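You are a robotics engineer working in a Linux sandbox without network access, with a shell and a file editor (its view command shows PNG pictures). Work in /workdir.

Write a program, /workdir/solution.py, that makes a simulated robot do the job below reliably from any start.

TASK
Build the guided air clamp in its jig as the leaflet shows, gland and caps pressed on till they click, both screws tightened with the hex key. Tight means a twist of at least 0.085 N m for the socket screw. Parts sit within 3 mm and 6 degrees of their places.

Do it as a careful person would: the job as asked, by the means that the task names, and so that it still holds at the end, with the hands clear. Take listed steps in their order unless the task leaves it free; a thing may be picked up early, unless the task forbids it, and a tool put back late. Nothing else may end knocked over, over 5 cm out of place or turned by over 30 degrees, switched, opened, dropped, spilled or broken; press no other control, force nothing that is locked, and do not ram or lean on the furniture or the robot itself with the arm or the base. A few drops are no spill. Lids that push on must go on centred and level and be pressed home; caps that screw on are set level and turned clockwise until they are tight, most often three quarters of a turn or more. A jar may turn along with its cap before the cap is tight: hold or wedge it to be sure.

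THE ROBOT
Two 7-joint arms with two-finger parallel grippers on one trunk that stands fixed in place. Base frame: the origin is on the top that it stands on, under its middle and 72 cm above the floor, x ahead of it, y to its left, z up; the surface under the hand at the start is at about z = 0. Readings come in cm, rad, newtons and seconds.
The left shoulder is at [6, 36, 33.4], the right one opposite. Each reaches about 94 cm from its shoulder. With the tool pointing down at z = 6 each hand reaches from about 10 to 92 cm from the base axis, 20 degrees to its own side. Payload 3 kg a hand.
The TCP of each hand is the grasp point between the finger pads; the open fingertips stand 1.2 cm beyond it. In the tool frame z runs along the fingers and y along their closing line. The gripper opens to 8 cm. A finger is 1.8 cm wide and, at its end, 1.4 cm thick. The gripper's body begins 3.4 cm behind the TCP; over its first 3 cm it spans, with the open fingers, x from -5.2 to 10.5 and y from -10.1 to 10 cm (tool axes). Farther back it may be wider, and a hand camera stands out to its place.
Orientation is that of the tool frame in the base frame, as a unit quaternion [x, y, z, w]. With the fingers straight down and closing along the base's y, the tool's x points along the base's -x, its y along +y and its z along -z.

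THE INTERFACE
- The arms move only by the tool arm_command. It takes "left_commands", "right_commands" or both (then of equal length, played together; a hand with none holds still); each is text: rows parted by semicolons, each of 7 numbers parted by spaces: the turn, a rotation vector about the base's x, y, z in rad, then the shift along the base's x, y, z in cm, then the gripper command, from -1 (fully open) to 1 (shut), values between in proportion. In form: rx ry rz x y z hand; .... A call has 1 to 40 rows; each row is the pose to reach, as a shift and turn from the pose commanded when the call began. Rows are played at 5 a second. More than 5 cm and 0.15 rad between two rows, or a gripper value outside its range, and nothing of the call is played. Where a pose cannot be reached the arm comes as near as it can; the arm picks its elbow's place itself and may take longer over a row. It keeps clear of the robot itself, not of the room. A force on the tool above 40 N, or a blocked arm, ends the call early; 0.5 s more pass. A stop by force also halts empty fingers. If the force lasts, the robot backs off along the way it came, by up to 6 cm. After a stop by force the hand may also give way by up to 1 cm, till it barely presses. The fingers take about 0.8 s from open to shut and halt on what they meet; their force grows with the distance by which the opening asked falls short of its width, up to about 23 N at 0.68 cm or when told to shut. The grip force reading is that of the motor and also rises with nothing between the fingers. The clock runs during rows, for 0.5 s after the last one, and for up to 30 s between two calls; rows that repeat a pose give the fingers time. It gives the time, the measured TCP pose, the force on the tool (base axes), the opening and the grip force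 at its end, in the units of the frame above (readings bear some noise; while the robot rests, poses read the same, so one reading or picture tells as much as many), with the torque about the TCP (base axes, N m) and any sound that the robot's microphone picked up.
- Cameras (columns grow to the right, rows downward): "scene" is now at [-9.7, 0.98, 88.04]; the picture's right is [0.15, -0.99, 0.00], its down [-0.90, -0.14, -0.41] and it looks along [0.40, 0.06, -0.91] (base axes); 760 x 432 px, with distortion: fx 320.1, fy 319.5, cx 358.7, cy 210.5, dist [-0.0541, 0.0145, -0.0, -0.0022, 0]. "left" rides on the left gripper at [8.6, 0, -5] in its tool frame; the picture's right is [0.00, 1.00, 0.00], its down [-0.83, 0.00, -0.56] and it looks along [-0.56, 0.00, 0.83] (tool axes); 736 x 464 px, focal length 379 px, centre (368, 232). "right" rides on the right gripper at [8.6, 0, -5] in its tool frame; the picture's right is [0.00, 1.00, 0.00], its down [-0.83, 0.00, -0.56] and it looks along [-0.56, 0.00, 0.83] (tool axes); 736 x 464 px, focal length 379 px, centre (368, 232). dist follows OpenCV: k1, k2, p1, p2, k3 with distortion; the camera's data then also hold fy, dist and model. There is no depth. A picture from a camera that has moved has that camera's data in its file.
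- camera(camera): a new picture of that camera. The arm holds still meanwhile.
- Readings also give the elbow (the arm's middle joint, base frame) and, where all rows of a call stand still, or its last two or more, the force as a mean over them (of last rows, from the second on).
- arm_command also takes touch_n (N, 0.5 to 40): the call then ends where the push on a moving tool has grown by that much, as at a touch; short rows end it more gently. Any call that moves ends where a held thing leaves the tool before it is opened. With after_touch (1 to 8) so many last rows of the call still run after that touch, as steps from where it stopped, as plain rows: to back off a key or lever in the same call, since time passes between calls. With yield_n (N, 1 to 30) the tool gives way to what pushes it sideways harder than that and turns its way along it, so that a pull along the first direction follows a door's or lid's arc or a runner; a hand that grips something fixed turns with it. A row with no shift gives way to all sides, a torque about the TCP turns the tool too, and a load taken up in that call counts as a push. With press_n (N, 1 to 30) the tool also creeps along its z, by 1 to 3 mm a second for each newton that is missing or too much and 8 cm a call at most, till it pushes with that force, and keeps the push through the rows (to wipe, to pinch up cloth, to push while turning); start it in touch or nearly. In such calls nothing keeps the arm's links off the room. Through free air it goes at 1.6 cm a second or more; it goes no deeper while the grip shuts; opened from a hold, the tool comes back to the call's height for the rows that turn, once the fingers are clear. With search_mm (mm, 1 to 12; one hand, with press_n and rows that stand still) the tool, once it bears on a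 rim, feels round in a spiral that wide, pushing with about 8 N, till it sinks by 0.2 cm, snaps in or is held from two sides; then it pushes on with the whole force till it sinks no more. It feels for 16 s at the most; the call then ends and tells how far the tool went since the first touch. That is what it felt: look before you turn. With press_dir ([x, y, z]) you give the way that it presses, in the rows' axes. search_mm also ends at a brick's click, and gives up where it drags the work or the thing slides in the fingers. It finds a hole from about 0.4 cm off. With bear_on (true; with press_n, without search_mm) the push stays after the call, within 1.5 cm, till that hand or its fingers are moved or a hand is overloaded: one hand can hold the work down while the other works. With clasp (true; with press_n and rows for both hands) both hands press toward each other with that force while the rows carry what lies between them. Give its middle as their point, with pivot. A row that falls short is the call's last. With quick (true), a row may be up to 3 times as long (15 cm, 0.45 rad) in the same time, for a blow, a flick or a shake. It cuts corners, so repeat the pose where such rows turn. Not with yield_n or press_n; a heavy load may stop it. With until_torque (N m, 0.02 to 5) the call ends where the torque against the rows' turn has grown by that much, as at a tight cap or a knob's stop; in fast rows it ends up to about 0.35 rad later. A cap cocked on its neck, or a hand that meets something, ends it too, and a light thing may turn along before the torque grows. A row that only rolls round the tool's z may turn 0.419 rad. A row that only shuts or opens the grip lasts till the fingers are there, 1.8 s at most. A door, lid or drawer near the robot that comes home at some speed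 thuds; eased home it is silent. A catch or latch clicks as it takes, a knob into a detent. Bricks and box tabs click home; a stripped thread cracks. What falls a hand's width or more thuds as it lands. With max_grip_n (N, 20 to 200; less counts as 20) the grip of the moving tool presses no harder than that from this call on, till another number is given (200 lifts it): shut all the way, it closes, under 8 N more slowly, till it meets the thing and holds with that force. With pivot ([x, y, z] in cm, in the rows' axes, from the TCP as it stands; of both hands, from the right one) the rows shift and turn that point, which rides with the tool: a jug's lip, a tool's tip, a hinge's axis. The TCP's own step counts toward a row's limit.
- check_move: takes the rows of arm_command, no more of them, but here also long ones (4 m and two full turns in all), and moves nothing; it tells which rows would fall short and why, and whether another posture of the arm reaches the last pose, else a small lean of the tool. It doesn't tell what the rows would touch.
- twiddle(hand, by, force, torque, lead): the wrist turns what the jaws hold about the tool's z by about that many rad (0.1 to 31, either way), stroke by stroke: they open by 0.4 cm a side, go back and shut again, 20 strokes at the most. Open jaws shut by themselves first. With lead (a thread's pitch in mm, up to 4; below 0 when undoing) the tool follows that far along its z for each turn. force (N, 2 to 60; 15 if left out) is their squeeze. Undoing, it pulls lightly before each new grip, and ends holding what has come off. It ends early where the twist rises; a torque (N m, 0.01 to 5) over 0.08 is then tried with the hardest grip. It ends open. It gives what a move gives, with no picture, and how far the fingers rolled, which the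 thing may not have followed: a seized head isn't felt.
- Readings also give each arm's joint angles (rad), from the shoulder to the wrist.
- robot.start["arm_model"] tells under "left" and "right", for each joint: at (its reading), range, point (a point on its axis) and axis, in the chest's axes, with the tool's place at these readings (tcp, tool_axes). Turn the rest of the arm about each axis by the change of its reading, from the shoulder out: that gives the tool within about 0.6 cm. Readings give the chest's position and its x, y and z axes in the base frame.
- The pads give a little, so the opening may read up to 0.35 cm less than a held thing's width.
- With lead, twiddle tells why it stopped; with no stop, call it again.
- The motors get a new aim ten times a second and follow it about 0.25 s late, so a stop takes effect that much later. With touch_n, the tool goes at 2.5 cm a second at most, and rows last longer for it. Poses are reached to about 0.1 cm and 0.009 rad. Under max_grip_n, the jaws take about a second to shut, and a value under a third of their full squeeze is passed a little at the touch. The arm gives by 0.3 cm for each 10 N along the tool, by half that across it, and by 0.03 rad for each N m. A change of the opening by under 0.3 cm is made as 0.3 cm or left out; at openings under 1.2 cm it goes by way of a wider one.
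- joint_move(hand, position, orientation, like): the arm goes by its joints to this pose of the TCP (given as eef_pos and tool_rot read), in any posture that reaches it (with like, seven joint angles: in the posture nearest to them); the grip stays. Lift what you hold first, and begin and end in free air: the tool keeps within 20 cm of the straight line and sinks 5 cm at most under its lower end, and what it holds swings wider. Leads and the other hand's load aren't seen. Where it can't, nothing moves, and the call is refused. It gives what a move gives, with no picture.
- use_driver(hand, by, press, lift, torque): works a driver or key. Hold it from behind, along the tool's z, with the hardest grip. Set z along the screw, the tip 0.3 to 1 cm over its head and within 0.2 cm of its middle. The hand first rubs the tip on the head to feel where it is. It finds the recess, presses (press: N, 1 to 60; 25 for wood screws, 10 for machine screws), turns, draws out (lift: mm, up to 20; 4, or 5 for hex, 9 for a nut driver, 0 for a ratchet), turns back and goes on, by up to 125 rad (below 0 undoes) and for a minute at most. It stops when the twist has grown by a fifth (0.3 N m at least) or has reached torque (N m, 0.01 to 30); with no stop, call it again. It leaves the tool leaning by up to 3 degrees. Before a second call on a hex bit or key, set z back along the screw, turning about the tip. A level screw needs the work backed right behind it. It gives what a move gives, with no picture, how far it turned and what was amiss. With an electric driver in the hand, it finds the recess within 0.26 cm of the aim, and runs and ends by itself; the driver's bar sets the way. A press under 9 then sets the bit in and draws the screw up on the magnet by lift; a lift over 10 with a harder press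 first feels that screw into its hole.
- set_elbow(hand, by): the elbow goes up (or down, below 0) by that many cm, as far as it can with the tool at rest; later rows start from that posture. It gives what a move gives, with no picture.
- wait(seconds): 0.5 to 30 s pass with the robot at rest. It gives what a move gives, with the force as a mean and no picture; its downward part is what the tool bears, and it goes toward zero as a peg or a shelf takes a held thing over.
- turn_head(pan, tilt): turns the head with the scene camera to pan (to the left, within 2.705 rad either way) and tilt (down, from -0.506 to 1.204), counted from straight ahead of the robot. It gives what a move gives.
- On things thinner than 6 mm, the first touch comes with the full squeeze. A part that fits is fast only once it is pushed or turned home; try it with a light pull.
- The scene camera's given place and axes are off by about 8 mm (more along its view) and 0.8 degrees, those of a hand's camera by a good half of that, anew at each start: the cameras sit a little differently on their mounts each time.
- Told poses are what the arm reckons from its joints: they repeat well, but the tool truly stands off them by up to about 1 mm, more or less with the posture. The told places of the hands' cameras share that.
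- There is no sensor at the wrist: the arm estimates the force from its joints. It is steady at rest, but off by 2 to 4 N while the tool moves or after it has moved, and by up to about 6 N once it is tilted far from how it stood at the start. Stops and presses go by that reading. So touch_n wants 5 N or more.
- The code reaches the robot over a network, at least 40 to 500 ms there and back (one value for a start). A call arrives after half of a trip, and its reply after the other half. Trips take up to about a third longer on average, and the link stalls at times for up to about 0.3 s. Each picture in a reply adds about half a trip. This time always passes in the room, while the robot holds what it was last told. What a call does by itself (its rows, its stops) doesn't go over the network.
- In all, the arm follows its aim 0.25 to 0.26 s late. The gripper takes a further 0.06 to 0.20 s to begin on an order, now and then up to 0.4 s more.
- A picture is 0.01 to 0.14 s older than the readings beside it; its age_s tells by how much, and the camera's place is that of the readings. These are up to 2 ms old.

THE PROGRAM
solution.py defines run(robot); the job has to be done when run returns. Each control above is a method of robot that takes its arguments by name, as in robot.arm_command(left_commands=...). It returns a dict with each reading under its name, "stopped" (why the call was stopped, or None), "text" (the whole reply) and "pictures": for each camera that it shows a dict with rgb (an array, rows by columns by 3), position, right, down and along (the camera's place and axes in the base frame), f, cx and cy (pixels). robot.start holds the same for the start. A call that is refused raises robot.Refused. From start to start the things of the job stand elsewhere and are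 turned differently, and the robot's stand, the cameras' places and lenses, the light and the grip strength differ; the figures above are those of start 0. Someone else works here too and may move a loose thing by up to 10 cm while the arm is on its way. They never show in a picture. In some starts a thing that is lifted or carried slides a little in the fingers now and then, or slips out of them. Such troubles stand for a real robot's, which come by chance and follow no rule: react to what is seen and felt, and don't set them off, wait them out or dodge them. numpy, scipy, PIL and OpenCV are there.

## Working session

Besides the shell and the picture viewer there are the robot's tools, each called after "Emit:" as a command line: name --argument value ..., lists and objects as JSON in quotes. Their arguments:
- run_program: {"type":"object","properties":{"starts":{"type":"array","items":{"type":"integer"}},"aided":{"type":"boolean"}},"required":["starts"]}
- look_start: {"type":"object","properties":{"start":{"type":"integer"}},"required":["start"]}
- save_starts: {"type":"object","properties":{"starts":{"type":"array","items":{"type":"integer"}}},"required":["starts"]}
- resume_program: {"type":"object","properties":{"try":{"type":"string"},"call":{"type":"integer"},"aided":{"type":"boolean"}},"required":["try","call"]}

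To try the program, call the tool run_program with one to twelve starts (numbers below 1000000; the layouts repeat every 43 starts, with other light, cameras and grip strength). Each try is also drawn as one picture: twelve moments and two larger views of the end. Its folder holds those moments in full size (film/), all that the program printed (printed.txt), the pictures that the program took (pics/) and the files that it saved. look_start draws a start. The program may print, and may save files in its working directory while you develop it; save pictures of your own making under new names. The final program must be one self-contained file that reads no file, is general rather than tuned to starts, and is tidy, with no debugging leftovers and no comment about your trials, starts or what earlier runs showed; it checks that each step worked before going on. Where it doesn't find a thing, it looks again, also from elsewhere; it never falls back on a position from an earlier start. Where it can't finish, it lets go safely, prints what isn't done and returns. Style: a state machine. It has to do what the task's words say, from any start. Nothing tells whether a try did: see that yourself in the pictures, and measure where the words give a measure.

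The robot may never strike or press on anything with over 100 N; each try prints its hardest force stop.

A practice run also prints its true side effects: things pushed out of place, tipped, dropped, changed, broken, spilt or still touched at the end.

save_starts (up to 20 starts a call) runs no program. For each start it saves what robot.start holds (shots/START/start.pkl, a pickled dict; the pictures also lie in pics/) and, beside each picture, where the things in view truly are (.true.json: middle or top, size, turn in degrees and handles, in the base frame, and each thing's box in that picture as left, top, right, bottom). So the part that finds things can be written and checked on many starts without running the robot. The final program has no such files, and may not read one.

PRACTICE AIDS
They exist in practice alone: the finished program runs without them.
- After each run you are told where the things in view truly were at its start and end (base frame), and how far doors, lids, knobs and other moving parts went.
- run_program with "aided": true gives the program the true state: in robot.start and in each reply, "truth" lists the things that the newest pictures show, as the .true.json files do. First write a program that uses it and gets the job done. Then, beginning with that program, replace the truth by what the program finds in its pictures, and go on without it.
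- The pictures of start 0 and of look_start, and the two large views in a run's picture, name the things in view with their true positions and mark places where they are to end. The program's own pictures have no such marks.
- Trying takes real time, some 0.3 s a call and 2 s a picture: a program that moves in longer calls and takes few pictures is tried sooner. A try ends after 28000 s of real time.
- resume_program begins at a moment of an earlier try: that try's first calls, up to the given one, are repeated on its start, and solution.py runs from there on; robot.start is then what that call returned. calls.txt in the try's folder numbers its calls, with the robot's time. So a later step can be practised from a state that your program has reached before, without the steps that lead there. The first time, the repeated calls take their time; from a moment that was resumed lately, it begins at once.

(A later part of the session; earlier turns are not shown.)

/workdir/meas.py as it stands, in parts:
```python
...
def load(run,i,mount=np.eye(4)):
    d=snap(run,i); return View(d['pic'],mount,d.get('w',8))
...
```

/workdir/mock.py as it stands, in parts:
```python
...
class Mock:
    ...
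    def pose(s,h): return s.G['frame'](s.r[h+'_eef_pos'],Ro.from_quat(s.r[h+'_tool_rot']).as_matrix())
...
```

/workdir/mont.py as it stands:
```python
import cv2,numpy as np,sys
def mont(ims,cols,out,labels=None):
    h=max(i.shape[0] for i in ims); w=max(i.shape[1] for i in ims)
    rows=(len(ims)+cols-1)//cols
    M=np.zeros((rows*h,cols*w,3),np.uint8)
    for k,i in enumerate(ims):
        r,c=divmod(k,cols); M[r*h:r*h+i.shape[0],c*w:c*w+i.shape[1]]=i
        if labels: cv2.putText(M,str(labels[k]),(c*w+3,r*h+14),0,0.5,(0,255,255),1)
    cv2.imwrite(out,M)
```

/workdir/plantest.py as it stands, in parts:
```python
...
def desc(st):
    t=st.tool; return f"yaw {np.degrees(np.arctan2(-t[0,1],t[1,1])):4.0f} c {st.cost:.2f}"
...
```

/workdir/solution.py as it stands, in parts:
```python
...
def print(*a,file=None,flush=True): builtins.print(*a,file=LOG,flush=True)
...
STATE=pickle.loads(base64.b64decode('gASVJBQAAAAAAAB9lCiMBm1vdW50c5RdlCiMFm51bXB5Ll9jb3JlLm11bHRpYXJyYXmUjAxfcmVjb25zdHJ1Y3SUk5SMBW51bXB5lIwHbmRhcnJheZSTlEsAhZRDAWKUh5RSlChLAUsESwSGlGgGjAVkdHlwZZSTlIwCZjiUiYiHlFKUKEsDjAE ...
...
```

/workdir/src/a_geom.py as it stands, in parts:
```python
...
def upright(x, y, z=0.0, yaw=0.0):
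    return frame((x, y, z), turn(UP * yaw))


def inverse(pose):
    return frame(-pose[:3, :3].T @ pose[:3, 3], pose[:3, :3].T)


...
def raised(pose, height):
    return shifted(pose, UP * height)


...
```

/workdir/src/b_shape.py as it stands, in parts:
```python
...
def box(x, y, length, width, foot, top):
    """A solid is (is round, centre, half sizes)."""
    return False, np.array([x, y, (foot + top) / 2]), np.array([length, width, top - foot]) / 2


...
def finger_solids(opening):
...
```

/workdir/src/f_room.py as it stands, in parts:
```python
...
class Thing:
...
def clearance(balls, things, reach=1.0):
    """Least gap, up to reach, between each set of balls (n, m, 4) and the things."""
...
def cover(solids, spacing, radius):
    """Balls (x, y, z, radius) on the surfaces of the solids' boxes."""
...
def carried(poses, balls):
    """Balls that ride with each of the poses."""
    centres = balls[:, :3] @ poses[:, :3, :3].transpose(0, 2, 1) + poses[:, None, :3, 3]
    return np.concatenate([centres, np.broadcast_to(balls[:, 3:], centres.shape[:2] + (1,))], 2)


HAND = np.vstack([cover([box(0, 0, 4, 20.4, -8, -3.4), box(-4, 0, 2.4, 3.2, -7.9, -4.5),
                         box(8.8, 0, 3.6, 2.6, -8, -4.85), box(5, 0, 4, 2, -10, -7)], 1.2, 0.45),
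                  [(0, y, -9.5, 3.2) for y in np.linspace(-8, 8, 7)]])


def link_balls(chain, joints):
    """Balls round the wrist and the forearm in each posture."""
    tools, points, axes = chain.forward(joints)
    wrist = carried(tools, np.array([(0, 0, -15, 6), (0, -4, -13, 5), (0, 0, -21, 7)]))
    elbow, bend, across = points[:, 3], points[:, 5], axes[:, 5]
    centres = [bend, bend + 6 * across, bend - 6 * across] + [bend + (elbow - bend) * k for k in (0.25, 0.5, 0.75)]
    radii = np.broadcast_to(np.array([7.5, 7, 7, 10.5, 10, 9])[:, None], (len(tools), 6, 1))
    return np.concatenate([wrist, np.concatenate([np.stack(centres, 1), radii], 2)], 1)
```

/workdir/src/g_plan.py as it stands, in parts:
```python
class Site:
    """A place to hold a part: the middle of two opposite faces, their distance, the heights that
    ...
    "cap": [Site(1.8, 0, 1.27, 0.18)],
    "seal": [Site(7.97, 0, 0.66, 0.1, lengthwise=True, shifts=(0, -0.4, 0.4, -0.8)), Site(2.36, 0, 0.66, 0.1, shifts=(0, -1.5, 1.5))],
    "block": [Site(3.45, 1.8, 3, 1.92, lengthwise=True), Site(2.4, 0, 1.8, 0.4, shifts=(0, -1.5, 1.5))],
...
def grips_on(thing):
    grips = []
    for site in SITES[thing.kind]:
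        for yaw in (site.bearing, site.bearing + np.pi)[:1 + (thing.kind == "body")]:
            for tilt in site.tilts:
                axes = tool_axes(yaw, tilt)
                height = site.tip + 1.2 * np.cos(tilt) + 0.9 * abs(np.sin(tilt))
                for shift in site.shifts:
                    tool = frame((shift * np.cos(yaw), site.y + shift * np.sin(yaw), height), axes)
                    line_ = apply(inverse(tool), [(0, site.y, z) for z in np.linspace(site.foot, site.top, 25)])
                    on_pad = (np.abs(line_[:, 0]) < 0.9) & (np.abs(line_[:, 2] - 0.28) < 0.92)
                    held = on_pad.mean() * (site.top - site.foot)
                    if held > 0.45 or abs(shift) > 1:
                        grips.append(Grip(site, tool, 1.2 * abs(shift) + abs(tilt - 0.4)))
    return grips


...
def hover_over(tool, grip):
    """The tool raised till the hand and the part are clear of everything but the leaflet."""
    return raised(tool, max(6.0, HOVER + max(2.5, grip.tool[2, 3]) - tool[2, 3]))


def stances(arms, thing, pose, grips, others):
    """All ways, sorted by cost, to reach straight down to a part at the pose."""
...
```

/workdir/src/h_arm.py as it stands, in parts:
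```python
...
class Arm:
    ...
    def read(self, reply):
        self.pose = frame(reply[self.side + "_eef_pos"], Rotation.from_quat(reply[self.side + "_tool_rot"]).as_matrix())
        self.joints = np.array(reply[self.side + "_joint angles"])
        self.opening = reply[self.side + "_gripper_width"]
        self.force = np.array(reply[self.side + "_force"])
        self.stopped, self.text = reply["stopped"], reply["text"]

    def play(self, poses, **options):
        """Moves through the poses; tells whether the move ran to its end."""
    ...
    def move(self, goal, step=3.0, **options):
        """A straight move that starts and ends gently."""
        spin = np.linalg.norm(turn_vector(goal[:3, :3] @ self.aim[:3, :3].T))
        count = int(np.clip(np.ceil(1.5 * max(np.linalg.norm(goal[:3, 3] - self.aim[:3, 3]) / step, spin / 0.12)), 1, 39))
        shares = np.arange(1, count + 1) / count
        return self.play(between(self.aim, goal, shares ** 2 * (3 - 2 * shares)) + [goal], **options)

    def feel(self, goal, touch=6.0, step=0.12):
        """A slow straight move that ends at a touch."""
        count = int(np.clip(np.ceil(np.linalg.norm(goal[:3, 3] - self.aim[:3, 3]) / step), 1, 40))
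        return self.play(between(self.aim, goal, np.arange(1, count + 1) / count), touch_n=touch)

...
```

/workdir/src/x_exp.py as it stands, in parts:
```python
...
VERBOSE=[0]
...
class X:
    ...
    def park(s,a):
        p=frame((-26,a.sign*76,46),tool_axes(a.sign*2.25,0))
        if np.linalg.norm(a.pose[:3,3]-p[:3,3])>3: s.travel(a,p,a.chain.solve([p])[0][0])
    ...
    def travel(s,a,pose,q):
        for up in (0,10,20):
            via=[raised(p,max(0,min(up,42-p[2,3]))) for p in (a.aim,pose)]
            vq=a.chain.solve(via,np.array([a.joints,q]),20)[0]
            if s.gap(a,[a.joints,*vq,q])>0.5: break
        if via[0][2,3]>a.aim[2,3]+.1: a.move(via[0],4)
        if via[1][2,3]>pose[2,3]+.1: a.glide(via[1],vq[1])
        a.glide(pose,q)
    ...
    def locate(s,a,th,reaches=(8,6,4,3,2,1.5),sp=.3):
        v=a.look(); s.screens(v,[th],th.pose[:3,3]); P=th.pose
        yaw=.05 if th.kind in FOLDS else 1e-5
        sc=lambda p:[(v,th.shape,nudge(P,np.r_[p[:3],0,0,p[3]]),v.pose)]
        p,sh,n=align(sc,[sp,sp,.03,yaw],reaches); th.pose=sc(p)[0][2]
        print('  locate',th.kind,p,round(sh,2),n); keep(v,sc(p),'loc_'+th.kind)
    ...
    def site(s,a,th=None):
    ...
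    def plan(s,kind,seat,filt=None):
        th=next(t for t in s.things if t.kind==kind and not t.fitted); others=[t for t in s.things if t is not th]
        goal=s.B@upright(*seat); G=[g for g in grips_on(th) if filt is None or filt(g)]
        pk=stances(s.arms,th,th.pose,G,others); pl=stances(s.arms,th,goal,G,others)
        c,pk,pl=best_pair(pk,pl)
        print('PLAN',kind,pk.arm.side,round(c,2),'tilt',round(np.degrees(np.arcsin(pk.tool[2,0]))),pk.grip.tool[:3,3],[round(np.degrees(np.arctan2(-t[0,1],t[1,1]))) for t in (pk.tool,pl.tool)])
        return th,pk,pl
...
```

```bash
cd /workdir && cat src/x_exp.py mk.py e3.py mock.py km.py
```

```text
import pickle, base64, os, time
np.set_printoptions(precision=3,suppress=True,linewidth=170)
NAMES={'cylinder body':'body','piston':'piston','bumper ring':'ring','rod gland':'gland','guide bush':'bush','guide rod':'rod','push plate':'plate','lock cap':'cap','seal plate':'seal','port block':'block','socket screw':'screw','tee handle hex key':'key','leaflet':'leaflet'}
LOG=open('log.txt','w')
import builtins
def print(*a,file=None,flush=True): builtins.print(*a,file=LOG,flush=True)
_play=Arm.play; _swing=Arm.swing
def _rep(a,what,goal):
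    if not (a.stopped or 'heard' in a.reply or 'press' in what or 'touch_n\': 6' in what or what.startswith('play 3 ') and abs(a.opening-getattr(a,'lw',0))>.2 or np.linalg.norm(a.pose[:3,3]-goal[:3,3])>.2 or VERBOSE[0]): return
    a.lw=a.opening
    e=np.r_[a.pose[:3,3]-goal[:3,3]]
    extra={k:v for k,v in a.reply.items() if 'sound' in k or 'heard' in k}
    print(file=LOG,flush=True,*(f'   [{what}] t={a.reply["clock"]:.1f} pos',a.pose[:3,3],'err',e,'f',a.force,'w',a.opening,a.reply[a.side+'_grasp_force'],(a.stopped or '')[:95],extra or ''))
_read=Arm.read
KEYS=['stopped','clock','chest position','chest axes','head pan, tilt']+[h+k for h in SIDES for k in ('_eef_pos','_tool_rot','_force','_ft_torque','_gripper_width','_grasp_force','_joint angles','_elbow')]
def read(a,r): a.reply=r; _read(a,r)
def play(a,poses,**o):
    r=_play(a,poses,**o); _rep(a,f'play {len(poses)} {o or ""}',poses[-1])
    if 'press_n' in o: print('      ',{k:v for k,v in a.reply.items() if k not in KEYS and k not in('pictures','truth','text')})
    return r
def swing(a,p,q): _swing(a,p,q); _rep(a,'swing dq %.2f'%np.abs(a.joints-q).max(),p)
Arm.read=read; Arm.play=play; Arm.swing=swing
N=[0]
VERBOSE=[0]
def keep(view,items,tag):
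    N[0]+=1
    im=cv2.resize(np.ascontiguousarray(view.rgb[:,:,::-1]).astype(np.uint8),None,fx=2,fy=2,interpolation=cv2.INTER_CUBIC)
    for it in items:
        px,n,shown=trace(*it)
        for p in px[shown]: cv2.circle(im,tuple(np.round((p+0.5)*2-0.5).astype(int)),1,(255,0,255),-1)
    cv2.imwrite(f'k{N[0]:03d}_{tag}.jpg',im,[1,88])
    pickle.dump({'pic':{'rgb':view.rgb.astype(np.uint8)},'pose':view.pose,'tool':view.tool,'w':view.opening,'items':[(it[2]) for it in items]},open(f'k{N[0]:03d}_{tag}.pkl','wb'))
def six(a,b):
    return np.r_[a[:3,3]-b[:3,3],turn_vector(a[:3,:3]@b[:3,:3].T)]
class X:
    def __init__(s,robot,state):
        s.robot=robot; s.arms=[Arm(robot,h) for h in SIDES]
        for a,m in zip(s.arms,state['mounts']): a.mount=m; a.width=min(8,a.opening)
        s.things=[]
        for k,p,f in state['things']:
            t=Thing(k,p); t.fitted=f; s.things.append(t)
        s.B=state['B']
    def save(s,tag):
        pickle.dump({'mounts':[a.mount for a in s.arms],'things':[(t.kind,t.pose,t.fitted) for t in s.things],'B':s.B},open(f'state_{tag}.pkl','wb'))
        print('SAVED',tag,'clock',max(a.reply['clock'] for a in s.arms))
    def park(s,a):
        p=frame((-26,a.sign*76,46),tool_axes(a.sign*2.25,0))
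        if np.linalg.norm(a.pose[:3,3]-p[:3,3])>3: s.travel(a,p,a.chain.solve([p])[0][0])
    def gap(s,a,qs):
        path=np.vstack([np.linspace(u,v,12) for u,v in zip(qs,qs[1:])])
        tools=a.chain.forward(path)[0]
        balls=np.concatenate([carried(tools,np.vstack([HAND[::5],[(0,0,0,3.0)]])),link_balls(a.chain,path)],1)
        low=np.c_[tools[:,:3,3]-UP*s.drop,np.full(len(tools),2.0)][:,None]
        return clearance(np.concatenate([balls,low],1),[t for t in s.things if t is not s.held and t.kind!='arm base'],3).min()
    drop=0; held=None
    def travel(s,a,pose,q):
        for up in (0,10,20):
            via=[raised(p,max(0,min(up,42-p[2,3]))) for p in (a.aim,pose)]
            vq=a.chain.solve(via,np.array([a.joints,q]),20)[0]
            if s.gap(a,[a.joints,*vq,q])>0.5: break
        if via[0][2,3]>a.aim[2,3]+.1: a.move(via[0],4)
        if via[1][2,3]>pose[2,3]+.1: a.glide(via[1],vq[1])
        a.glide(pose,q)
    def screens(s,view,skip,near):
        view.screens=[(t.shape.solids,t.pose) for t in s.things if t not in skip and np.linalg.norm(t.pose[:2,3]-near[:2])<12 and t.kind not in('leaflet','arm base')]
    def locate(s,a,th,reaches=(8,6,4,3,2,1.5),sp=.3):
        v=a.look(); s.screens(v,[th],th.pose[:3,3]); P=th.pose
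        yaw=.05 if th.kind in FOLDS else 1e-5
        sc=lambda p:[(v,th.shape,nudge(P,np.r_[p[:3],0,0,p[3]]),v.pose)]
        p,sh,n=align(sc,[sp,sp,.03,yaw],reaches); th.pose=sc(p)[0][2]
        print('  locate',th.kind,p,round(sh,2),n); keep(v,sc(p),'loc_'+th.kind)
    def pick(s,th,st,force=None):
        a=st.arm; g=st.grip
        for o in s.arms:
            if o is not a: s.park(o)
        spin=inverse(th.pose)@st.part
        a.width=g.opening
        s.travel(a,hover_over(st.tool,g),st.above)
        pre=max(2.0,th.shape.height-g.site.tip+1.0)
        a.move(raised(st.tool,pre))
        s.locate(a,th)
        tool=th.pose@spin@g.tool
        a.move(raised(tool,0.8),touch_n=8); a.feel(tool,8,.2)
        a.grip(0 if force is None else g.width-force)
        th.pose=th.pose@spin
        s.inhand=inverse(a.pose)@th.pose; s.inhand[1,3]=inverse(g.tool)[1,3]; s.held=th; s.drop=g.tool[2,3]
        if not a.move(hover_over(tool,g)): raise Trouble('dropped')
    def inspect(s,a,th,v=None):
        v=v or a.look(); v.screens=[]; H=s.inhand
        sc=lambda p:[(v,th.shape,v.tool@frame(p[:3],turn(p[3:]))@H,v.pose)]
        p,sh,n=align(sc,[.15,.03,.15,.005,.04,.005],(6,4,3,2,1.5,1.5))
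        s.inhand=frame(p[:3],turn(p[3:]))@H
        print('  inhand',th.kind,p,round(sh,2),n); keep(v,sc(p),'hand_'+th.kind)
    def site(s,a,th=None):
        v=a.look()
        if th is not None: s.inspect(a,th,v)
        group=[t for t in s.things if t.fitted and t.kind!='ring'] or [t for t in s.things if t.kind=='jig']
        v.screens=[(t.shape.solids,t.pose) for t in group]+([(th.shape.solids,v.tool@s.inhand)] if th else [])
        B=s.B; ref=[t for t in group if t.kind in('body','jig','plate')]
        mv=lambda p:nudge(B,p,UP*5)@inverse(B)
        def sc(p):
            v.screens[:len(group)]=[(t.shape.solids,mv(p)@t.pose) for t in group]
            return [(v,t.shape,mv(p)@t.pose,v.pose) for t in ref[:1]]
        def sc2(p):
            return [(v,t.shape,mv(p)@t.pose,v.pose) for t in ref[:1]]
        v.screens=[x for x,t in zip(v.screens,group+[None]) if t is not ref[0]]
        p,sh,n=align(sc2,[.15,.15,.08,.003,.003,.01],(6,4,3,2,1.5,1.5))
        print('  site',p,round(sh,2),n); keep(v,sc2(p)+[(v,t.shape,mv(p)@t.pose,v.pose) for t in group if t is not ref[0]],'site')
        return mv(p)
    def plan(s,kind,seat,filt=None):
        th=next(t for t in s.things if t.kind==kind and not t.fitted); others=[t for t in s.things if t is not th]
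        goal=s.B@upright(*seat); G=[g for g in grips_on(th) if filt is None or filt(g)]
        pk=stances(s.arms,th,th.pose,G,others); pl=stances(s.arms,th,goal,G,others)
        c,pk,pl=best_pair(pk,pl)
        print('PLAN',kind,pk.arm.side,round(c,2),'tilt',round(np.degrees(np.arcsin(pk.tool[2,0]))),pk.grip.tool[:3,3],[round(np.degrees(np.arctan2(-t[0,1],t[1,1]))) for t in (pk.tool,pl.tool)])
        return th,pk,pl
    def bring(s,th,pl,lead):
        a=pl.arm
        s.travel(a,raised(hover_over(pl.tool,pl.grip),0),pl.above)
        a.move(raised(pl.part,lead+1.0)@inverse(s.inhand))
        C=s.site(a,th)
        part=C@pl.part
        if th.kind not in FOLDS:
            now=a.aim@s.inhand; part=part@upright(0,0,0,yaw_of(inverse(part)@now))
        return part@inverse(s.inhand)
    def leave(s,th,pl,final=None):
        a=pl.arm
        th.pose=(a.pose@s.inhand) if final is None else final; th.fitted=True; s.held=None; s.drop=0
        print('  left at (body frame)',six(inverse(s.B)@a.pose@s.inhand,np.eye(4)))
        a.grip(pl.grip.opening)
        a.move(raised(a.aim,3)); a.move(hover_over(pl.tool,pl.grip))
    def put(s,kind,seat,lead,press=None,filt=None,force=None,over=.4):
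        th,pk,pl=s.plan(kind,seat,filt); a=pk.arm
        s.pick(th,pk,force); tool=s.bring(th,pl,lead)
        a.move(raised(tool,lead+.3))
        if lead<1.8: ok=a.feel(raised(tool,-over))
        else:
            ok=a.feel(raised(tool,lead-1.2))
            if ok: a.feel(raised(tool,-over),8,.2)
        h=a.pose[2,3]-tool[2,3]; print('  height over seat',round(h,2))
        if press: a.play([a.aim]*10,press_n=press,press_dir=[0,0,-1])
        elif h>.3:
            a.play([a.aim]*10,press_n=10,press_dir=[0,0,-1],search_mm=3)
        s.leave(th,pl,s.B@upright(*seat)); s.site(a); s.save(kind+str(round(seat[0])))
import sys,pickle,base64
def build(main,state):
    src=''.join(open(f'src/{f}.py').read() for f in ('a_geom','b_shape','c_view','d_parts','e_kin','f_room','g_plan','h_arm','x_exp'))
    src+='\nSTATE=pickle.loads(base64.b64decode(%r))\n'%base64.b64encode(open(state,'rb').read()).decode()
    open('solution.py','w').write(src+open(main).read()+'''
_run=run
def run(robot):
    try: _run(robot)
    except Exception:
        import traceback; print(traceback.format_exc())
''')
if __name__=='__main__': build(*sys.argv[1:])
def run(robot):
    x=X(robot,STATE)
    x.put('rod',(-3,1.3,.8),6.1,over=.8)
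    x.put('plate',(0,1.3,9),2.2)
    for i in (0,3,-3): x.put('cap',(i,1.3,10.2),1.0,press=28)
import sys,pickle,os,numpy as np,runpy
from scipy.spatial.transform import Rotation as Ro
class Mock:
    class Refused(Exception): pass
    def __init__(s,n,G):
        s.G=G; s.start=pickle.load(open(f'/workdir/shots/{n}/start.pkl','rb')); s.r=dict(s.start); s.r['pictures']={}
    def pose(s,h): return s.G['frame'](s.r[h+'_eef_pos'],Ro.from_quat(s.r[h+'_tool_rot']).as_matrix())
    def put(s,h,P,like=None):
        c=s.G['Chain'](s.start['arm_model'][h],s.G['frame'](s.start['chest position']))
        s.r[h+'_joint angles']=list(like if like is not None else c.solve([P],np.array(s.r[h+'_joint angles']),15)[0][0])
        s.r[h+'_eef_pos']=list(P[:3,3]); s.r[h+'_tool_rot']=list(Ro.from_matrix(P[:3,:3]).as_quat()); return dict(s.r)
    def arm_command(s,left_commands=None,right_commands=None,**o):
        for h,t in (('left',left_commands),('right',right_commands)):
            if t is None: continue
            R=np.array([[float(v) for v in r.split()] for r in t.split(';')]); assert len(R)<=40 and np.abs(R[:,6]).max()<=1
            d=np.diff(np.vstack([np.zeros(7),R]),axis=0); assert np.linalg.norm(d[:,3:6],axis=1).max()<=5 and np.linalg.norm(d[:,:3],axis=1).max()<=.15,d
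            P=s.pose(h); s.r['clock']+=.2*len(R)+.7; s.r[h+'_gripper_width']=4*(1-R[-1,6])
            s.put(h,s.G['frame'](P[:3,3]+R[-1,3:6],s.G['turn'](R[-1,:3])@P[:3,:3]))
        return dict(s.r)
    def joint_move(s,hand,position,orientation,like=None):
        s.r['clock']+=3; return s.put(hand,s.G['frame'](position,Ro.from_quat(orientation).as_matrix()),like)
    def camera(s,camera):
        C=s.pose(camera)@s.G['CAMERA']; p=dict(s.start['pictures'][camera]); p['rgb']=np.full_like(p['rgb'],100)
        p.update(position=C[:3,3],right=C[:3,0],down=C[:3,1],along=C[:3,2]); return {'pictures':{camera:p}}
    def __getattr__(s,k): return lambda **o: dict(s.r)
os.makedirs('/tmp/mock',exist_ok=True); os.chdir('/tmp/mock'); os.system('rm -f /tmp/mock/*')
G=runpy.run_path('/workdir/solution.py'); m=Mock(int(sys.argv[1]),G); G['run'](m); print('clock',m.r['clock'])
import sys,cv2,glob
from mont import mont
run=sys.argv[1]; ids=sys.argv[2].split(','); crop=eval(sys.argv[3]) if len(sys.argv)>3 else (0,0,736,464); sc=float(sys.argv[4]) if len(sys.argv)>4 else .45
ims=[];lab=[]
for i in ids:
    f=glob.glob(f'runs/{run}*/k{int(i):03d}*.jpg')[0]; im=cv2.imread(f)[2*crop[1]:2*crop[3],2*crop[0]:2*crop[2]]
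    ims.append(cv2.resize(im,None,fx=sc,fy=sc,interpolation=cv2.INTER_AREA)); lab.append(f.split('/')[-1][:-4])
mont(ims,min(len(ims),max(1,int(1500//ims[0].shape[1]))),'v/a.png',lab)
```

```bash
cd /workdir && ls runs runs/007_start2 runs/007_start2/* | head -80; cat meas.py; cat mont.py; cat plantest.py; cat layouts.py
```

```text
runs/007_start2/calls.txt
runs/007_start2/film.png
runs/007_start2/printed.txt
runs/007_start2/snap001.pkl
runs/007_start2/snap001.png
runs/007_start2/snap002.pkl
runs/007_start2/snap002.png
runs/007_start2/snap003.pkl
runs/007_start2/snap003.png
runs/007_start2/snap004.pkl
runs/007_start2/snap004.png
runs/007_start2/snap005.pkl
runs/007_start2/snap005.png
runs/007_start2/snap006.pkl
runs/007_start2/snap006.png
runs/007_start2/snap007.pkl
runs/007_start2/snap007.png
runs/007_start2/snap008.pkl
runs/007_start2/snap008.png
runs/007_start2/snap009.pkl
runs/007_start2/snap009.png
runs/007_start2/solution.py

runs:
002_start1
005_start0
006_start2
007_start2
008_start2
009_start2
010_start0
010_start13
010_start16
010_start17
010_start25
010_start3
010_start35
010_start36
010_start40
010_start41
010_start8
010_start9
011_start3
012_start3
013_start3
014_start3
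015_start3
016_start8
016_start9
017_start8
017_start9
018_start9
019_start9

runs/007_start2:
calls.txt
film
film.png
pics
printed.txt
snap001.pkl
snap001.png
snap002.pkl
snap002.png
snap003.pkl
snap003.png
snap004.pkl
snap004.png
snap005.pkl
snap005.png
snap006.pkl
snap006.png
snap007.pkl
snap007.png
snap008.pkl
snap008.png
snap009.pkl
snap009.png
solution.py

import pickle,glob,json,time
import numpy as np
np.set_printoptions(precision=3,suppress=True,linewidth=170)
for f in ('a_geom','b_shape','c_view','d_parts','e_kin','f_room','g_plan','h_arm'): exec(open(f'src/{f}.py').read())
from mont import mont
def snap(run,i): return pickle.load(open(f'runs/{run}/snap{i:03d}.pkl','rb'))
def load(run,i,mount=np.eye(4)):
    d=snap(run,i); return View(d['pic'],mount,d.get('w',8))
def draw(item,zoom=3,pad=15):
    v,sh,pose,cam=item
    px,n,shown=trace(*item)
    lo=np.maximum(px.min(0)-pad,0).astype(int); hi=np.minimum(px.max(0)+pad,v.size).astype(int)
    if (hi<=lo).any(): return np.zeros((5,5,3),np.uint8)
    im=cv2.resize(np.ascontiguousarray(v.rgb[lo[1]:hi[1],lo[0]:hi[0],::-1]).astype(np.uint8),None,fx=zoom,fy=zoom,interpolation=cv2.INTER_CUBIC)
    for p in px[shown]: cv2.circle(im,tuple(np.round((p-lo+0.5)*zoom-0.5).astype(int)),1,(255,0,255),-1)
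    return im
def cam_of(v,c): return v.told@frame(c[:3],turn(c[3:6]))
def truth(s):
    T={}
    for f in glob.glob(f'shots/{s%43}/pics/*.true.json'):
        for t in json.load(open(f))['things']: T[(t['name'],tuple(t['centre']))]=t
    return list(T.values())
def jig_of(s):
    rods=[t['centre'] for t in truth(s) if t['name']=='guide rod']
    return upright(rods[0][0]-10,max(r[1] for r in rods)-25.5,0,-np.pi/2)
import cv2,numpy as np,sys
def mont(ims,cols,out,labels=None):
    h=max(i.shape[0] for i in ims); w=max(i.shape[1] for i in ims)
    rows=(len(ims)+cols-1)//cols
    M=np.zeros((rows*h,cols*w,3),np.uint8)
    for k,i in enumerate(ims):
        r,c=divmod(k,cols); M[r*h:r*h+i.shape[0],c*w:c*w+i.shape[1]]=i
        if labels: cv2.putText(M,str(labels[k]),(c*w+3,r*h+14),0,0.5,(0,255,255),1)
    cv2.imwrite(out,M)
exec(open('meas.py').read())
cal=pickle.load(open('cal10.pkl','rb'))
NAMES={'cylinder body':'body','piston':'piston','bumper ring':'ring','rod gland':'gland','guide bush':'bush','guide rod':'rod','push plate':'plate','lock cap':'cap','seal plate':'seal','port block':'block','socket screw':'screw','tee handle hex key':'key','leaflet':'leaflet'}
class R: start=pickle.load(open('shots/0/start.pkl','rb'))
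arms=[Arm(R,s) for s in SIDES]
SEATS=[('body',0,0,0),('piston',0,1.3,.8),('ring',0,1.3,6.1),('gland',0,1.3,5.1),('bush',3,1.3,4.4),('bush',-3,1.3,4.4),('rod',3,1.3,.8),('rod',-3,1.3,.8),('plate',0,1.3,9),('cap',0,1.3,10.2),('cap',3,1.3,10.2),('cap',-3,1.3,10.2),('seal',0,-2,2.1),('block',0,-2,2.8),('screw',3,-2,3.3),('screw',-3,-2,3.3)]
def truth2(s):
    T={(t['name'],tuple(t['centre'])):t for t in truth(s)}
    for f in glob.glob(f'runs/010_start{s}/snap*.pkl'):
        for t in pickle.load(open(f,'rb'))['truth']:
            if not any(k[0]==t['name'] and np.linalg.norm(np.subtract(k[1],t['centre']))<1 for k in T): T[(t['name'],tuple(t['centre']))]=t
    return list(T.values())
def world(s):
    J=jig_of(s); x,y=J[:2,3]
    T=[Thing(NAMES[t['name']],upright(*t['centre'][:2],t['foot_top_z'][0],np.radians(t['yaw']))) for t in truth2(s) if t['name'] in NAMES and abs(t['centre'][1])<80]
    T+=[Thing('jig',J),Thing('mast',np.eye(4)),Thing('arm base',upright(6,36)),Thing('arm base',upright(6,-36))]
    T+=[Thing(k,upright(x+a,y+b,0,-np.pi/2)) for k,a,b in (('rod rack',10,22.5),('bush rack',11.2,8),('screw rack',10,-13),('key holder',10,-27))]
    return T,J@upright(0,-.3,.8)
def desc(st):
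    t=st.tool; return f"yaw {np.degrees(np.arctan2(-t[0,1],t[1,1])):4.0f} c {st.cost:.2f}"
if __name__=='__main__':
  T,B=world(0)
  T+=[Thing('screw',upright(33.3,12.7)),Thing('screw',upright(36.6,8.2))]
  for kind,*p in SEATS:
    t0=time.time()
    th=next(t for t in T if t.kind==kind and not t.fitted); others=[t for t in T if t is not th]
    goal=B@upright(*p); G=grips_on(th)
    pk=stances(arms,th,th.pose,G,others); pl=stances(arms,th,goal,G,others)
    b=best_pair(pk,pl)
    print(kind,len(G),len(pk),len(pl),round(time.time()-t0,1),end=' ')
    if b: print(b[1].arm.side,round(b[0],2),'tilt',round(np.degrees(np.arcsin(b[1].tool[2,0]))),b[1].grip.tool[:3,3],desc(b[1]),'|',desc(b[2]))
    else: print()
    th.pose=goal if kind!='ring' else raised(goal,-4); th.fitted=True
import sys
src=open('plantest.py').read().split("if __name__")[0]; exec(src)
for s in eval(sys.argv[1]):
  T,B=world(s); out=[]
  for kind,*p in SEATS:
    th=next((t for t in T if t.kind==kind and not t.fitted),None)
    if th is None: out.append(kind+'?'); continue
    others=[t for t in T if t is not th]
    goal=B@upright(*p); G=grips_on(th)
    pk=stances(arms,th,th.pose,G,others); pl=stances(arms,th,goal,G,others)
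    b=best_pair(pk,pl)
    if not pk: out.append(f'{kind}:NOPICK{th.pose[:2,3]}')
    if not pl: out.append(f'{kind}:NOPLACE')
    if pk and pl and not b: out.append(kind+':stage')
    if b and b[0]>4 and kind!='seal': out.append(f'{kind}:{b[0]:.1f}({b[1].cost:.1f},{b[2].cost:.1f})')
    th.pose=goal if kind!='ring' else raised(goal,-4); th.fitted=True
  print(s,B[:2,3],' '.join(out),flush=True)
```

View /workdir/start0/pics/000_scene.png

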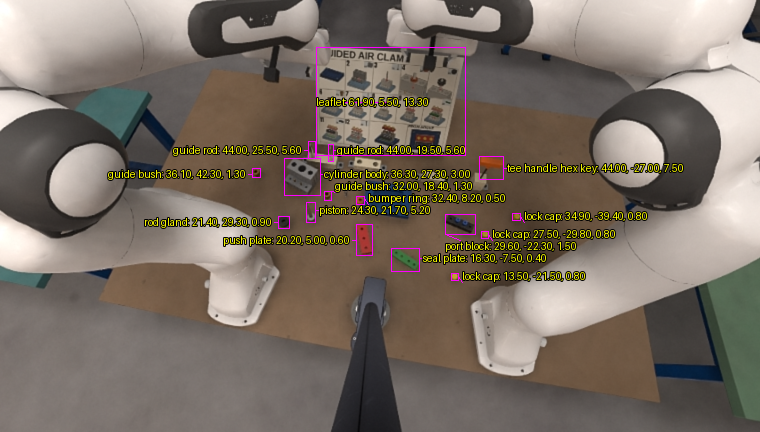

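```bash
cd /workdir && python3 -c "
import cv2
im=cv2.imread('runs/007_start2/snap001.png'); print(im.shape)
import pickle
for i in range(1,10):
    d=pickle.load(open(f'runs/007_start2/snap{i:03d}.pkl','rb')); print(i,d.keys(),d['pic']['position'],d['pic']['along'])
"; tail -40 runs/007_start2/solution.py; ls runs/019_start9 | tail -30; tail -30 runs/019_start9/log.txt
```

```text
(464, 736, 3)
1 dict_keys(['pic', 'read', 'hand']) [38.01 20.09 33.  ] [ 0.0017 -1.     -0.0065]
2 dict_keys(['pic', 'read', 'hand']) [38.   20.1  33.02] [ 0.0011 -1.     -0.0074]
3 dict_keys(['pic', 'read', 'hand']) [38.   20.1  33.02] [ 0.0011 -1.     -0.0074]
4 dict_keys(['pic', 'read', 'hand']) [38.   20.09 33.02] [ 0.0011 -1.     -0.0074]
5 dict_keys(['pic', 'read', 'hand']) [ 38.   -18.63  33.01] [ 8.000e-04  5.640e-01 -8.258e-01]
6 dict_keys(['pic', 'read', 'hand']) [38.   20.1  33.02] [ 0.0011 -1.     -0.0074]
7 dict_keys(['pic', 'read', 'hand']) [38.   20.1  33.02] [ 0.0012 -1.     -0.0074]
8 dict_keys(['pic', 'read', 'hand']) [ 15.6  -20.37   6.44] [ 0.4838  0.2799 -0.8293]
9 dict_keys(['pic', 'read', 'hand']) [ 15.46 -20.37   6.37] [ 0.4862  0.2821 -0.827 ]
        s.last=s.r.arm_command(**{h+'_commands':txt},**kw)
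        if s.last['stopped']: print('stopped',s.last['stopped'])
        return s.last
    def look(s,h,target,R,dist):
        p=np.array(target)-R@(CAM+ALONG*dist)
        s.go(h,p,R)
        return s.snap(h)
    def snap(s,h,name=None):
        r=s.r.camera(camera=h); pic=r['pictures'][h]
        s.n+=1
        pickle.dump({'pic':pic,'read':{k:v for k,v in s.last.items() if k!='pictures'},'hand':h},open(f'snap{s.n:03d}.pkl','wb'))
        cv2.imwrite(f'snap{s.n:03d}.png',pic['rgb'][:,:,::-1])
        return pic
def run(robot):
    b=B(robot)
    # photograph the right hand with the left camera
    P=np.array([38,-10,28.])
    b.go('right',P,DOWN)
    def camR(yaw,el):  # camera looks horizontally toward yaw, el down
        return rz(yaw)@ry(-(np.radians(55.85)-el))@DOWN
    b.go('left',[40,22,36],rz(-1.57)@DOWN)
    b.look('left',P+[0,0,5],camR(-1.57,0.0),30); print(b.pose('left'),b.pose('right'))
    b.go('right',P,rz(0.8)@DOWN); b.snap('left')
    b.go('right',P,rz(1.57)@DOWN); b.snap('left')
    b.go('right',P,rz(1.57)@DOWN,g=1); robot.wait(seconds=1); b.last=robot.wait(seconds=1); b.snap('left'); b.snap('right'); print(b.last['text'])
    b.go('right',P,DOWN,g=-1); b.go('right',P,rz(-1.57)@DOWN); b.snap('left')
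    b.go('right',P,DOWN); b.go('right',P+[0,0,-3],rx(1.0)@DOWN); b.snap('left')
    b.go('right',P,DOWN)
    # grip the seal plate across
    c=np.array([23,-16,0.35]); R=rz(np.radians(30))@DOWN
    b.go('right',[c[0],c[1],15],R); b.go('right',[c[0],c[1],1.35],R,g=0.0); print(b.last['text'])
    b.snap('right')
    for w in (3.0,2.7,2.35,2.0,1.7,0):
        b.go('right',[c[0],c[1],1.35],R,g=1-w/4); b.last=robot.wait(seconds=1); print(w,b.last['right_gripper_width'],b.last['right_grasp_force'],b.last['right_force'])
    b.snap('right')
    b.go('right',[c[0],c[1],1.35],R,g=0.0)
    b.go('right',[c[0],c[1],0.5],R,touch_n=6); print(b.last['text'])
    b.go('right',[c[0],c[1],15],R)
    print(robot.check_move(right_commands='0 0 0 -10 -20 -10 0')['text'])
    print(robot.check_move(right_commands='0 0 0 -10 -20 -10 0').keys())
k010_hand_cap.pkl
k011_site.jpg
k011_site.pkl
k012_site.jpg
k012_site.pkl
k013_loc_cap.jpg
k013_loc_cap.pkl
k014_hand_cap.jpg
k014_hand_cap.pkl
k015_site.jpg
k015_site.pkl
k016_site.jpg
k016_site.pkl
k017_loc_cap.jpg
k017_loc_cap.pkl
k018_hand_cap.jpg
k018_hand_cap.pkl
k019_site.jpg
k019_site.pkl
k020_site.jpg
k020_site.pkl
log.txt
pics
printed.txt
solution.py
state_cap-3.pkl
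state_cap0.pkl
state_cap3.pkl
state_plate0.pkl
state_rod-3.pkl
  site [-0.056 -0.091  0.037  0.     0.    -0.001] 0.81 291
SAVED cap0 clock 390.1
PLAN cap left 0.11 tilt 20 [0.    0.    1.615] [-137, -90]
  locate cap [ 0.023 -0.008  0.004 -0.   ] 0.83 89
   [play 3 ] t=417.4 pos [ 27.17 -13.51   1.63] err [ 0.047 -0.002  0.011] f [-1.4  0.1 -0.5] w 1.71 38.8  
  inhand cap [ 0.018  0.006  0.024 -0.     0.009 -0.   ] 0.95 66
  site [-0.123 -0.096  0.073 -0.     0.    -0.003] 0.83 221
   [play 15 {'touch_n': 6.0}] t=427.8 pos [34.99  6.87 12.77] err [ 0.032 -0.026  0.584] f [0.1 0.4 0.2] w 1.71 39.3 stopped in row 13 (left hand): the force on the tool changed by as much as was asked; the comma 
  height over seat 0.18
   [play 10 {'press_n': 28, 'press_dir': [0, 0, -1]}] t=430.5 pos [35.08  6.74 12.58] err [ 0.09 -0.13 -0.19] f [-1.7  5.7 26.8] w 1.71 38.9  {'heard': 'snap'}
       {'left_mean force': [-2.39, 5.61, 24.54], 'right_mean force': [1.86, -1.55, -0.61], "left joints allow a turn about the tool's z of": [3.142, -2.618], 'heard': 'snap'}
  left at (body frame) [ 3.264  1.291 10.269  0.001 -0.007 -0.   ]
   [play 3 ] t=432.7 pos [35.08  6.78 12.61] err [0.   0.04 0.03] f [-0.9 -0.4 -1.2] w 2.72 0.1  
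   [play 3 ] t=434.0 pos [34.94  6.89 14.47] err [-0.14  0.15 -1.11] f [-0.1  1.2 -0.6] w 2.72 0.0  
  site [-0.112 -0.133  0.056 -0.     0.001 -0.004] 0.88 242
SAVED cap3 clock 435.6
PLAN cap left 0.18 tilt 20 [0.    0.    1.615] [-134, -60]
  locate cap [-0.029 -0.035  0.005 -0.   ] 0.9 89
   [play 3 ] t=445.9 pos [ 27.83 -18.44   1.7 ] err [ 0.059 -0.005  0.08 ] f [-0.7  0.   1.1] w 1.68 38.4  
  inhand cap [-0.033  0.004  0.069  0.     0.008  0.   ] 0.94 66
  site [-0.093 -0.127  0.097 -0.001  0.    -0.005] 0.85 329
   [play 15 {'touch_n': 6.0}] t=457.0 pos [35.08 12.86 12.82] err [ 0.113 -0.035  0.461] f [-1.   1.2  1.8] w 1.65 38.2 stopped in row 15 (left hand): the force on the tool changed by as much as was asked; the comma 
  height over seat 0.06
   [play 10 {'press_n': 28, 'press_dir': [0, 0, -1]}] t=459.6 pos [35.18 12.77 12.65] err [ 0.1  -0.09 -0.17] f [-2.5  3.7 27. ] w 1.65 39.0  {'heard': 'snap'}
       {'left_mean force': [-3.26, 4.75, 24.36], 'right_mean force': [1.51, -1.62, -0.35], "left joints allow a turn about the tool's z of": [3.316, -2.269], 'heard': 'snap'}
  left at (body frame) [-2.74   1.444 10.186  0.003 -0.006  0.527]
   [play 3 ] t=461.9 pos [35.17 12.79 12.68] err [-0.01  0.02  0.03] f [ 0.9 -0.7 -1. ] w 2.66 0.0  
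   [play 3 ] t=463.2 pos [34.95 12.94 14.65] err [-0.23  0.17 -1.  ] f [-0.6 -0.1 -1.5] w 2.66 0.1  
  site [-0.076 -0.116  0.073 -0.001  0.    -0.003] 0.93 314
SAVED cap-3 clock 464.6
```

View /workdir/runs/007_start2/snap001.png

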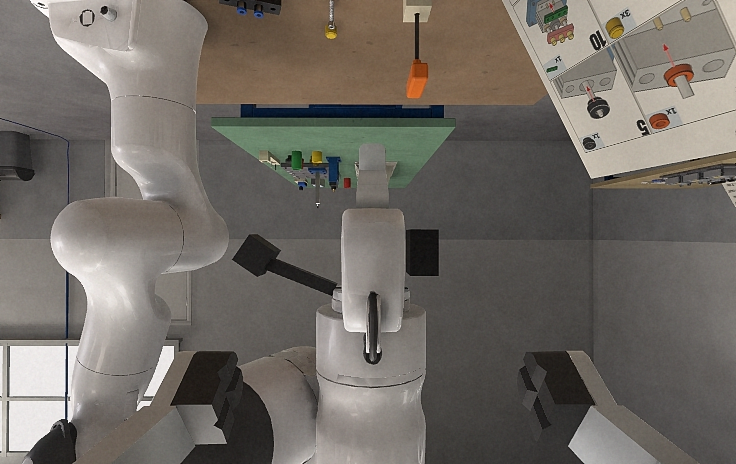

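```bash
cd /workdir && python3 - <<'E'
s=open('src/f_room.py').read()
old=s[s.index('HAND = np.vstack'):s.index('def link_balls')]
new='''HAND = np.vstack([cover([box(0, 0, 4, 20.4, -8, -3.4), box(-4, 0, 2.4, 3.2, -7.9, -4.5),
                         box(8.8, 0, 3.6, 2.6, -8, -4.85)], 1.2, 0.45),
                  [(0, y, -9.5, 3.2) for y in np.linspace(-8, 8, 7)],
                  np.linspace((3, 0, -9, 0.9), (8, 0, -7.4, 0.9), 7)])


'''
open('src/f_room.py','w').write(s.replace(old,new))
s=open('src/g_plan.py').read()
s=s.replace("Site(7.97, 0, 0.66, 0.1, lengthwise=True, shifts=(0, -0.4, 0.4, -0.8))","Site(7.97, 0, 0.66, 0.08, lengthwise=True, shifts=(0.2, 0.45), tilts=(15, 20, 25))")
s=s.replace("if held > 0.45 or abs(shift) > 1:","if held > 0.45 or abs(shift) > 1 or site.width > 7:")
open('src/g_plan.py','w').write(s)
E
grep -h -o '"name": "\(seal plate\|port block\|socket screw\|tee handle hex key\)"[^}]*' shots/9/pics/*.true.json | head -8
cat > e4.py <<'E'
def run(robot):
    x=X(robot,STATE); VERBOSE[0]=1
    th,pk,pl=x.plan('seal',(0,-2,2.1),lambda g:g.width>7); a=pk.arm; g=pk.grip
    for o in x.arms:
        if o is not a: x.park(o)
    spin=inverse(th.pose)@pk.part
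    a.width=8
    x.travel(a,hover_over(pk.tool,g),pk.above)
    a.move(raised(pk.tool,2.0)); x.locate(a,th)
    tool=th.pose@spin@g.tool
    a.move(raised(tool,0.9)); a.feel(tool,6,.06)
    x.locate(a,th)
    a.play([a.aim]*6,press_n=15,press_dir=[0,0,-1])
    x.locate(a,th)
    print('height',a.pose[2,3]-tool[2,3])
    a.move(raised(tool,2)); x.locate(a,th)
E
python3 mk.py e4.py runs/019_start9/state_cap-3.pkl && python3 mock.py 9 && cat /tmp/mock/log.txt | cut -c1-200
```

```text
"name": "seal plate", "centre": [49.4, -0.9, 0.4], "size": [8.0, 2.4, 0.7], "yaw": 98.0, "tilt": 0, "foot_top_z": [0.0, 0.7]
"name": "port block", "centre": [15.7, 1.0, 1.5], "size": [8.0, 2.4, 3.0], "yaw": 138.0, "tilt": 0, "foot_top_z": [0.0, 3.0]
"name": "socket screw", "centre": [42.9, -24.6, 1.9], "size": [1.0, 1.0, 3.8], "yaw": 10.0, "tilt": 0, "foot_top_z": [0.0, 3.8]
"name": "socket screw", "centre": [45.2, 20.2, 2.0], "size": [1.0, 1.0, 3.8], "yaw": 112.0, "tilt": 37, "foot_top_z": [0.1, 3.9], "box": [0, 153, 18, 164]
"name": "seal plate", "centre": [49.4, -0.9, 0.4], "size": [8.0, 2.4, 0.7], "yaw": 98.0, "tilt": 0, "foot_top_z": [0.0, 0.7], "box": [260, 103, 362, 147]
"name": "port block", "centre": [15.7, 1.0, 1.5], "size": [8.0, 2.4, 3.0], "yaw": 138.0, "tilt": 0, "foot_top_z": [0.0, 3.0]
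"name": "socket screw", "centre": [42.9, -24.6, 1.9], "size": [1.0, 1.0, 3.8], "yaw": 10.0, "tilt": 0, "foot_top_z": [0.0, 3.8]
"name": "socket screw", "centre": [45.2, 20.2, 2.0], "size": [1.0, 1.0, 3.8], "yaw": 112.0, "tilt": 37, "foot_top_z": [0.1, 3.9], "box": [582, 65, 605, 87]
clock 0.0
Traceback (most recent call last):
  File "/workdir/solution.py", line 818, in run
    try: _run(robot)
         ~~~~^^^^^^^
  File "/workdir/solution.py", line 801, in run
    th,pk,pl=x.plan('seal',(0,-2,2.1),lambda g:g.width>7); a=pk.arm; g=pk.grip
             ~~~~~~^^^^^^^^^^^^^^^^^^^^^^^^^^^^^^^^^^^^^^
  File "/workdir/solution.py", line 766, in plan
    c,pk,pl=best_pair(pk,pl)
    ^^^^^^^
TypeError: cannot unpack non-iterable NoneType object
```

```bash
cd /workdir && cat > t.py <<'E'
exec(open('plantest.py').read().split("if __name__")[0])
S=pickle.load(open('runs/019_start9/state_cap-3.pkl','rb'))
T=[Thing(k,p) for k,p,f in S['things']]; B=S['B']
th=next(t for t in T if t.kind=='seal'); others=[t for t in T if t is not th]
G=[g for g in grips_on(th) if g.width>7]
for name,pose in (('pick',th.pose),('place',B@upright(0,-2,2.1))):
  for g in G:
    st=stances(arms,th,pose,[g],others)
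    print(name,g.tool[:3,3],round(np.degrees(np.arcsin(abs(g.tool[2,0]))),0),[(s.arm.side,desc(s)) for s in st])
    for k in (0,1):
        tool=(pose@upright(0,0,0,np.pi*k)@g.tool)[None]
        print('    ',[(t.kind,round(c,2)) for t in others for c in [clearance(carried(tool,HAND),[t])[0]] if c<.5],[(t.kind,round(c,2)) for t in others for c in [clearance(carried(tool,cover(finger_solids(8),.5,.05)),[t])[0]] if c<.1])
E
python3 t.py
```

```text
pick [0.    0.2   1.472] 15.0 []
     [('leaflet', np.float64(-2.11))] []
     [('leaflet', np.float64(-2.19))] []
pick [0.    0.45  1.472] 15.0 []
     [('leaflet', np.float64(-1.86))] []
     [('leaflet', np.float64(-2.44))] []
pick [0.    0.2   1.515] 20.0 []
     [('leaflet', np.float64(-1.44))] []
     [('leaflet', np.float64(-2.43))] []
pick [0.    0.45  1.515] 20.0 []
     [('leaflet', np.float64(-1.19))] []
     [('leaflet', np.float64(-2.68))] []
pick [0.    0.2   1.548] 25.0 []
     [('leaflet', np.float64(-0.7))] []
     [('leaflet', np.float64(-2.83))] []
pick [0.    0.45  1.548] 25.0 []
     [('leaflet', np.float64(-0.51))] []
     [('leaflet', np.float64(-3.08))] []
place [0.    0.2   1.472] 15.0 [('right', 'yaw -180 c 2.48'), ('left', 'yaw -180 c 4.11')]
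     [('body', np.float64(-0.11)), ('piston', np.float64(-1.62)), ('bush', np.float64(-1.01)), ('rod', np.float64(-1.61)), ('bush', np.float64(-1.01)), ('rod', np.float64(-1.61)), ('plate', np.float64(-1.94)), ('gland', np.float64(-1.01)), ('cap', np.float64(-2.15)), ('cap', np.float64(-2.15)), ('cap', np.float64(-2.15))] [('body', np.float64(-0.02))]
     [('plate', np.float64(0.06)), ('cap', np.float64(0.27))] [('body', np.float64(0.02))]
place [0.    0.45  1.472] 15.0 []
     [('body', np.float64(-0.11)), ('piston', np.float64(-1.65)), ('bush', np.float64(-1.01)), ('rod', np.float64(-1.64)), ('bush', np.float64(-1.01)), ('rod', np.float64(-1.64)), ('plate', np.float64(-1.91)), ('gland', np.float64(-1.01)), ('cap', np.float64(-2.15)), ('cap', np.float64(-2.15)), ('cap', np.float64(-2.15))] [('body', np.float64(-0.27)), ('plate', np.float64(0.1))]
     [('plate', np.float64(-0.19)), ('cap', np.float64(0.2))] [('body', np.float64(0.02))]
place [0.    0.2   1.515] 20.0 []
     [('body', np.float64(-0.32)), ('piston', np.float64(-1.86)), ('bush', np.float64(-1.22)), ('rod', np.float64(-1.86)), ('bush', np.float64(-1.22)), ('rod', np.float64(-1.86)), ('plate', np.float64(-1.89)), ('gland', np.float64(-1.22)), ('cap', np.float64(-2.36)), ('cap', np.float64(-2.36)), ('cap', np.float64(-2.36))] [('body', np.float64(-0.06))]
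     [('piston', np.float64(0.43)), ('plate', np.float64(-0.08)), ('cap', np.float64(-0.19))] [('body', np.float64(0.02))]
place [0.    0.45  1.515] 20.0 []
     [('body', np.float64(-0.32)), ('piston', np.float64(-1.86)), ('bush', np.float64(-1.22)), ('rod', np.float64(-1.85)), ('bush', np.float64(-1.22)), ('rod', np.float64(-1.85)), ('plate', np.float64(-1.76)), ('gland', np.float64(-1.22)), ('cap', np.float64(-2.36)), ('cap', np.float64(-2.36)), ('cap', np.float64(-2.36))] [('body', np.float64(-0.31)), ('plate', np.float64(0.1))]
     [('piston', np.float64(0.23)), ('plate', np.float64(-0.08)), ('cap', np.float64(-0.36))] [('body', np.float64(0.02))]
place [0.    0.2   1.548] 25.0 []
     [('body', np.float64(-0.57)), ('piston', np.float64(-2.0)), ('bush', np.float64(-1.37)), ('rod', np.float64(-1.97)), ('bush', np.float64(-1.37)), ('rod', np.float64(-1.97)), ('plate', np.float64(-1.8)), ('gland', np.float64(-1.47)), ('cap', np.float64(-2.6)), ('cap', np.float64(-2.58)), ('cap', np.float64(-2.58))] [('body', np.float64(-0.08)), ('plate', np.float64(0.1))]
     [('piston', np.float64(0.11)), ('plate', np.float64(0.35)), ('cap', np.float64(-0.45))] [('body', np.float64(0.02))]
place [0.    0.45  1.548] 25.0 []
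     [('body', np.float64(-0.57)), ('piston', np.float64(-1.86)), ('bush', np.float64(-1.12)), ('rod', np.float64(-1.83)), ('bush', np.float64(-1.12)), ('rod', np.float64(-1.83)), ('plate', np.float64(-1.55)), ('gland', np.float64(-1.38)), ('cap', np.float64(-2.47)), ('cap', np.float64(-2.44)), ('cap', np.float64(-2.44))] [('body', np.float64(-0.33)), ('plate', np.float64(0.1))]
     [('piston', np.float64(-0.09)), ('plate', np.float64(0.35)), ('cap', np.float64(-0.65)), ('cap', np.float64(0.44)), ('cap', np.float64(0.44))] [('body', np.float64(0.02))]
```

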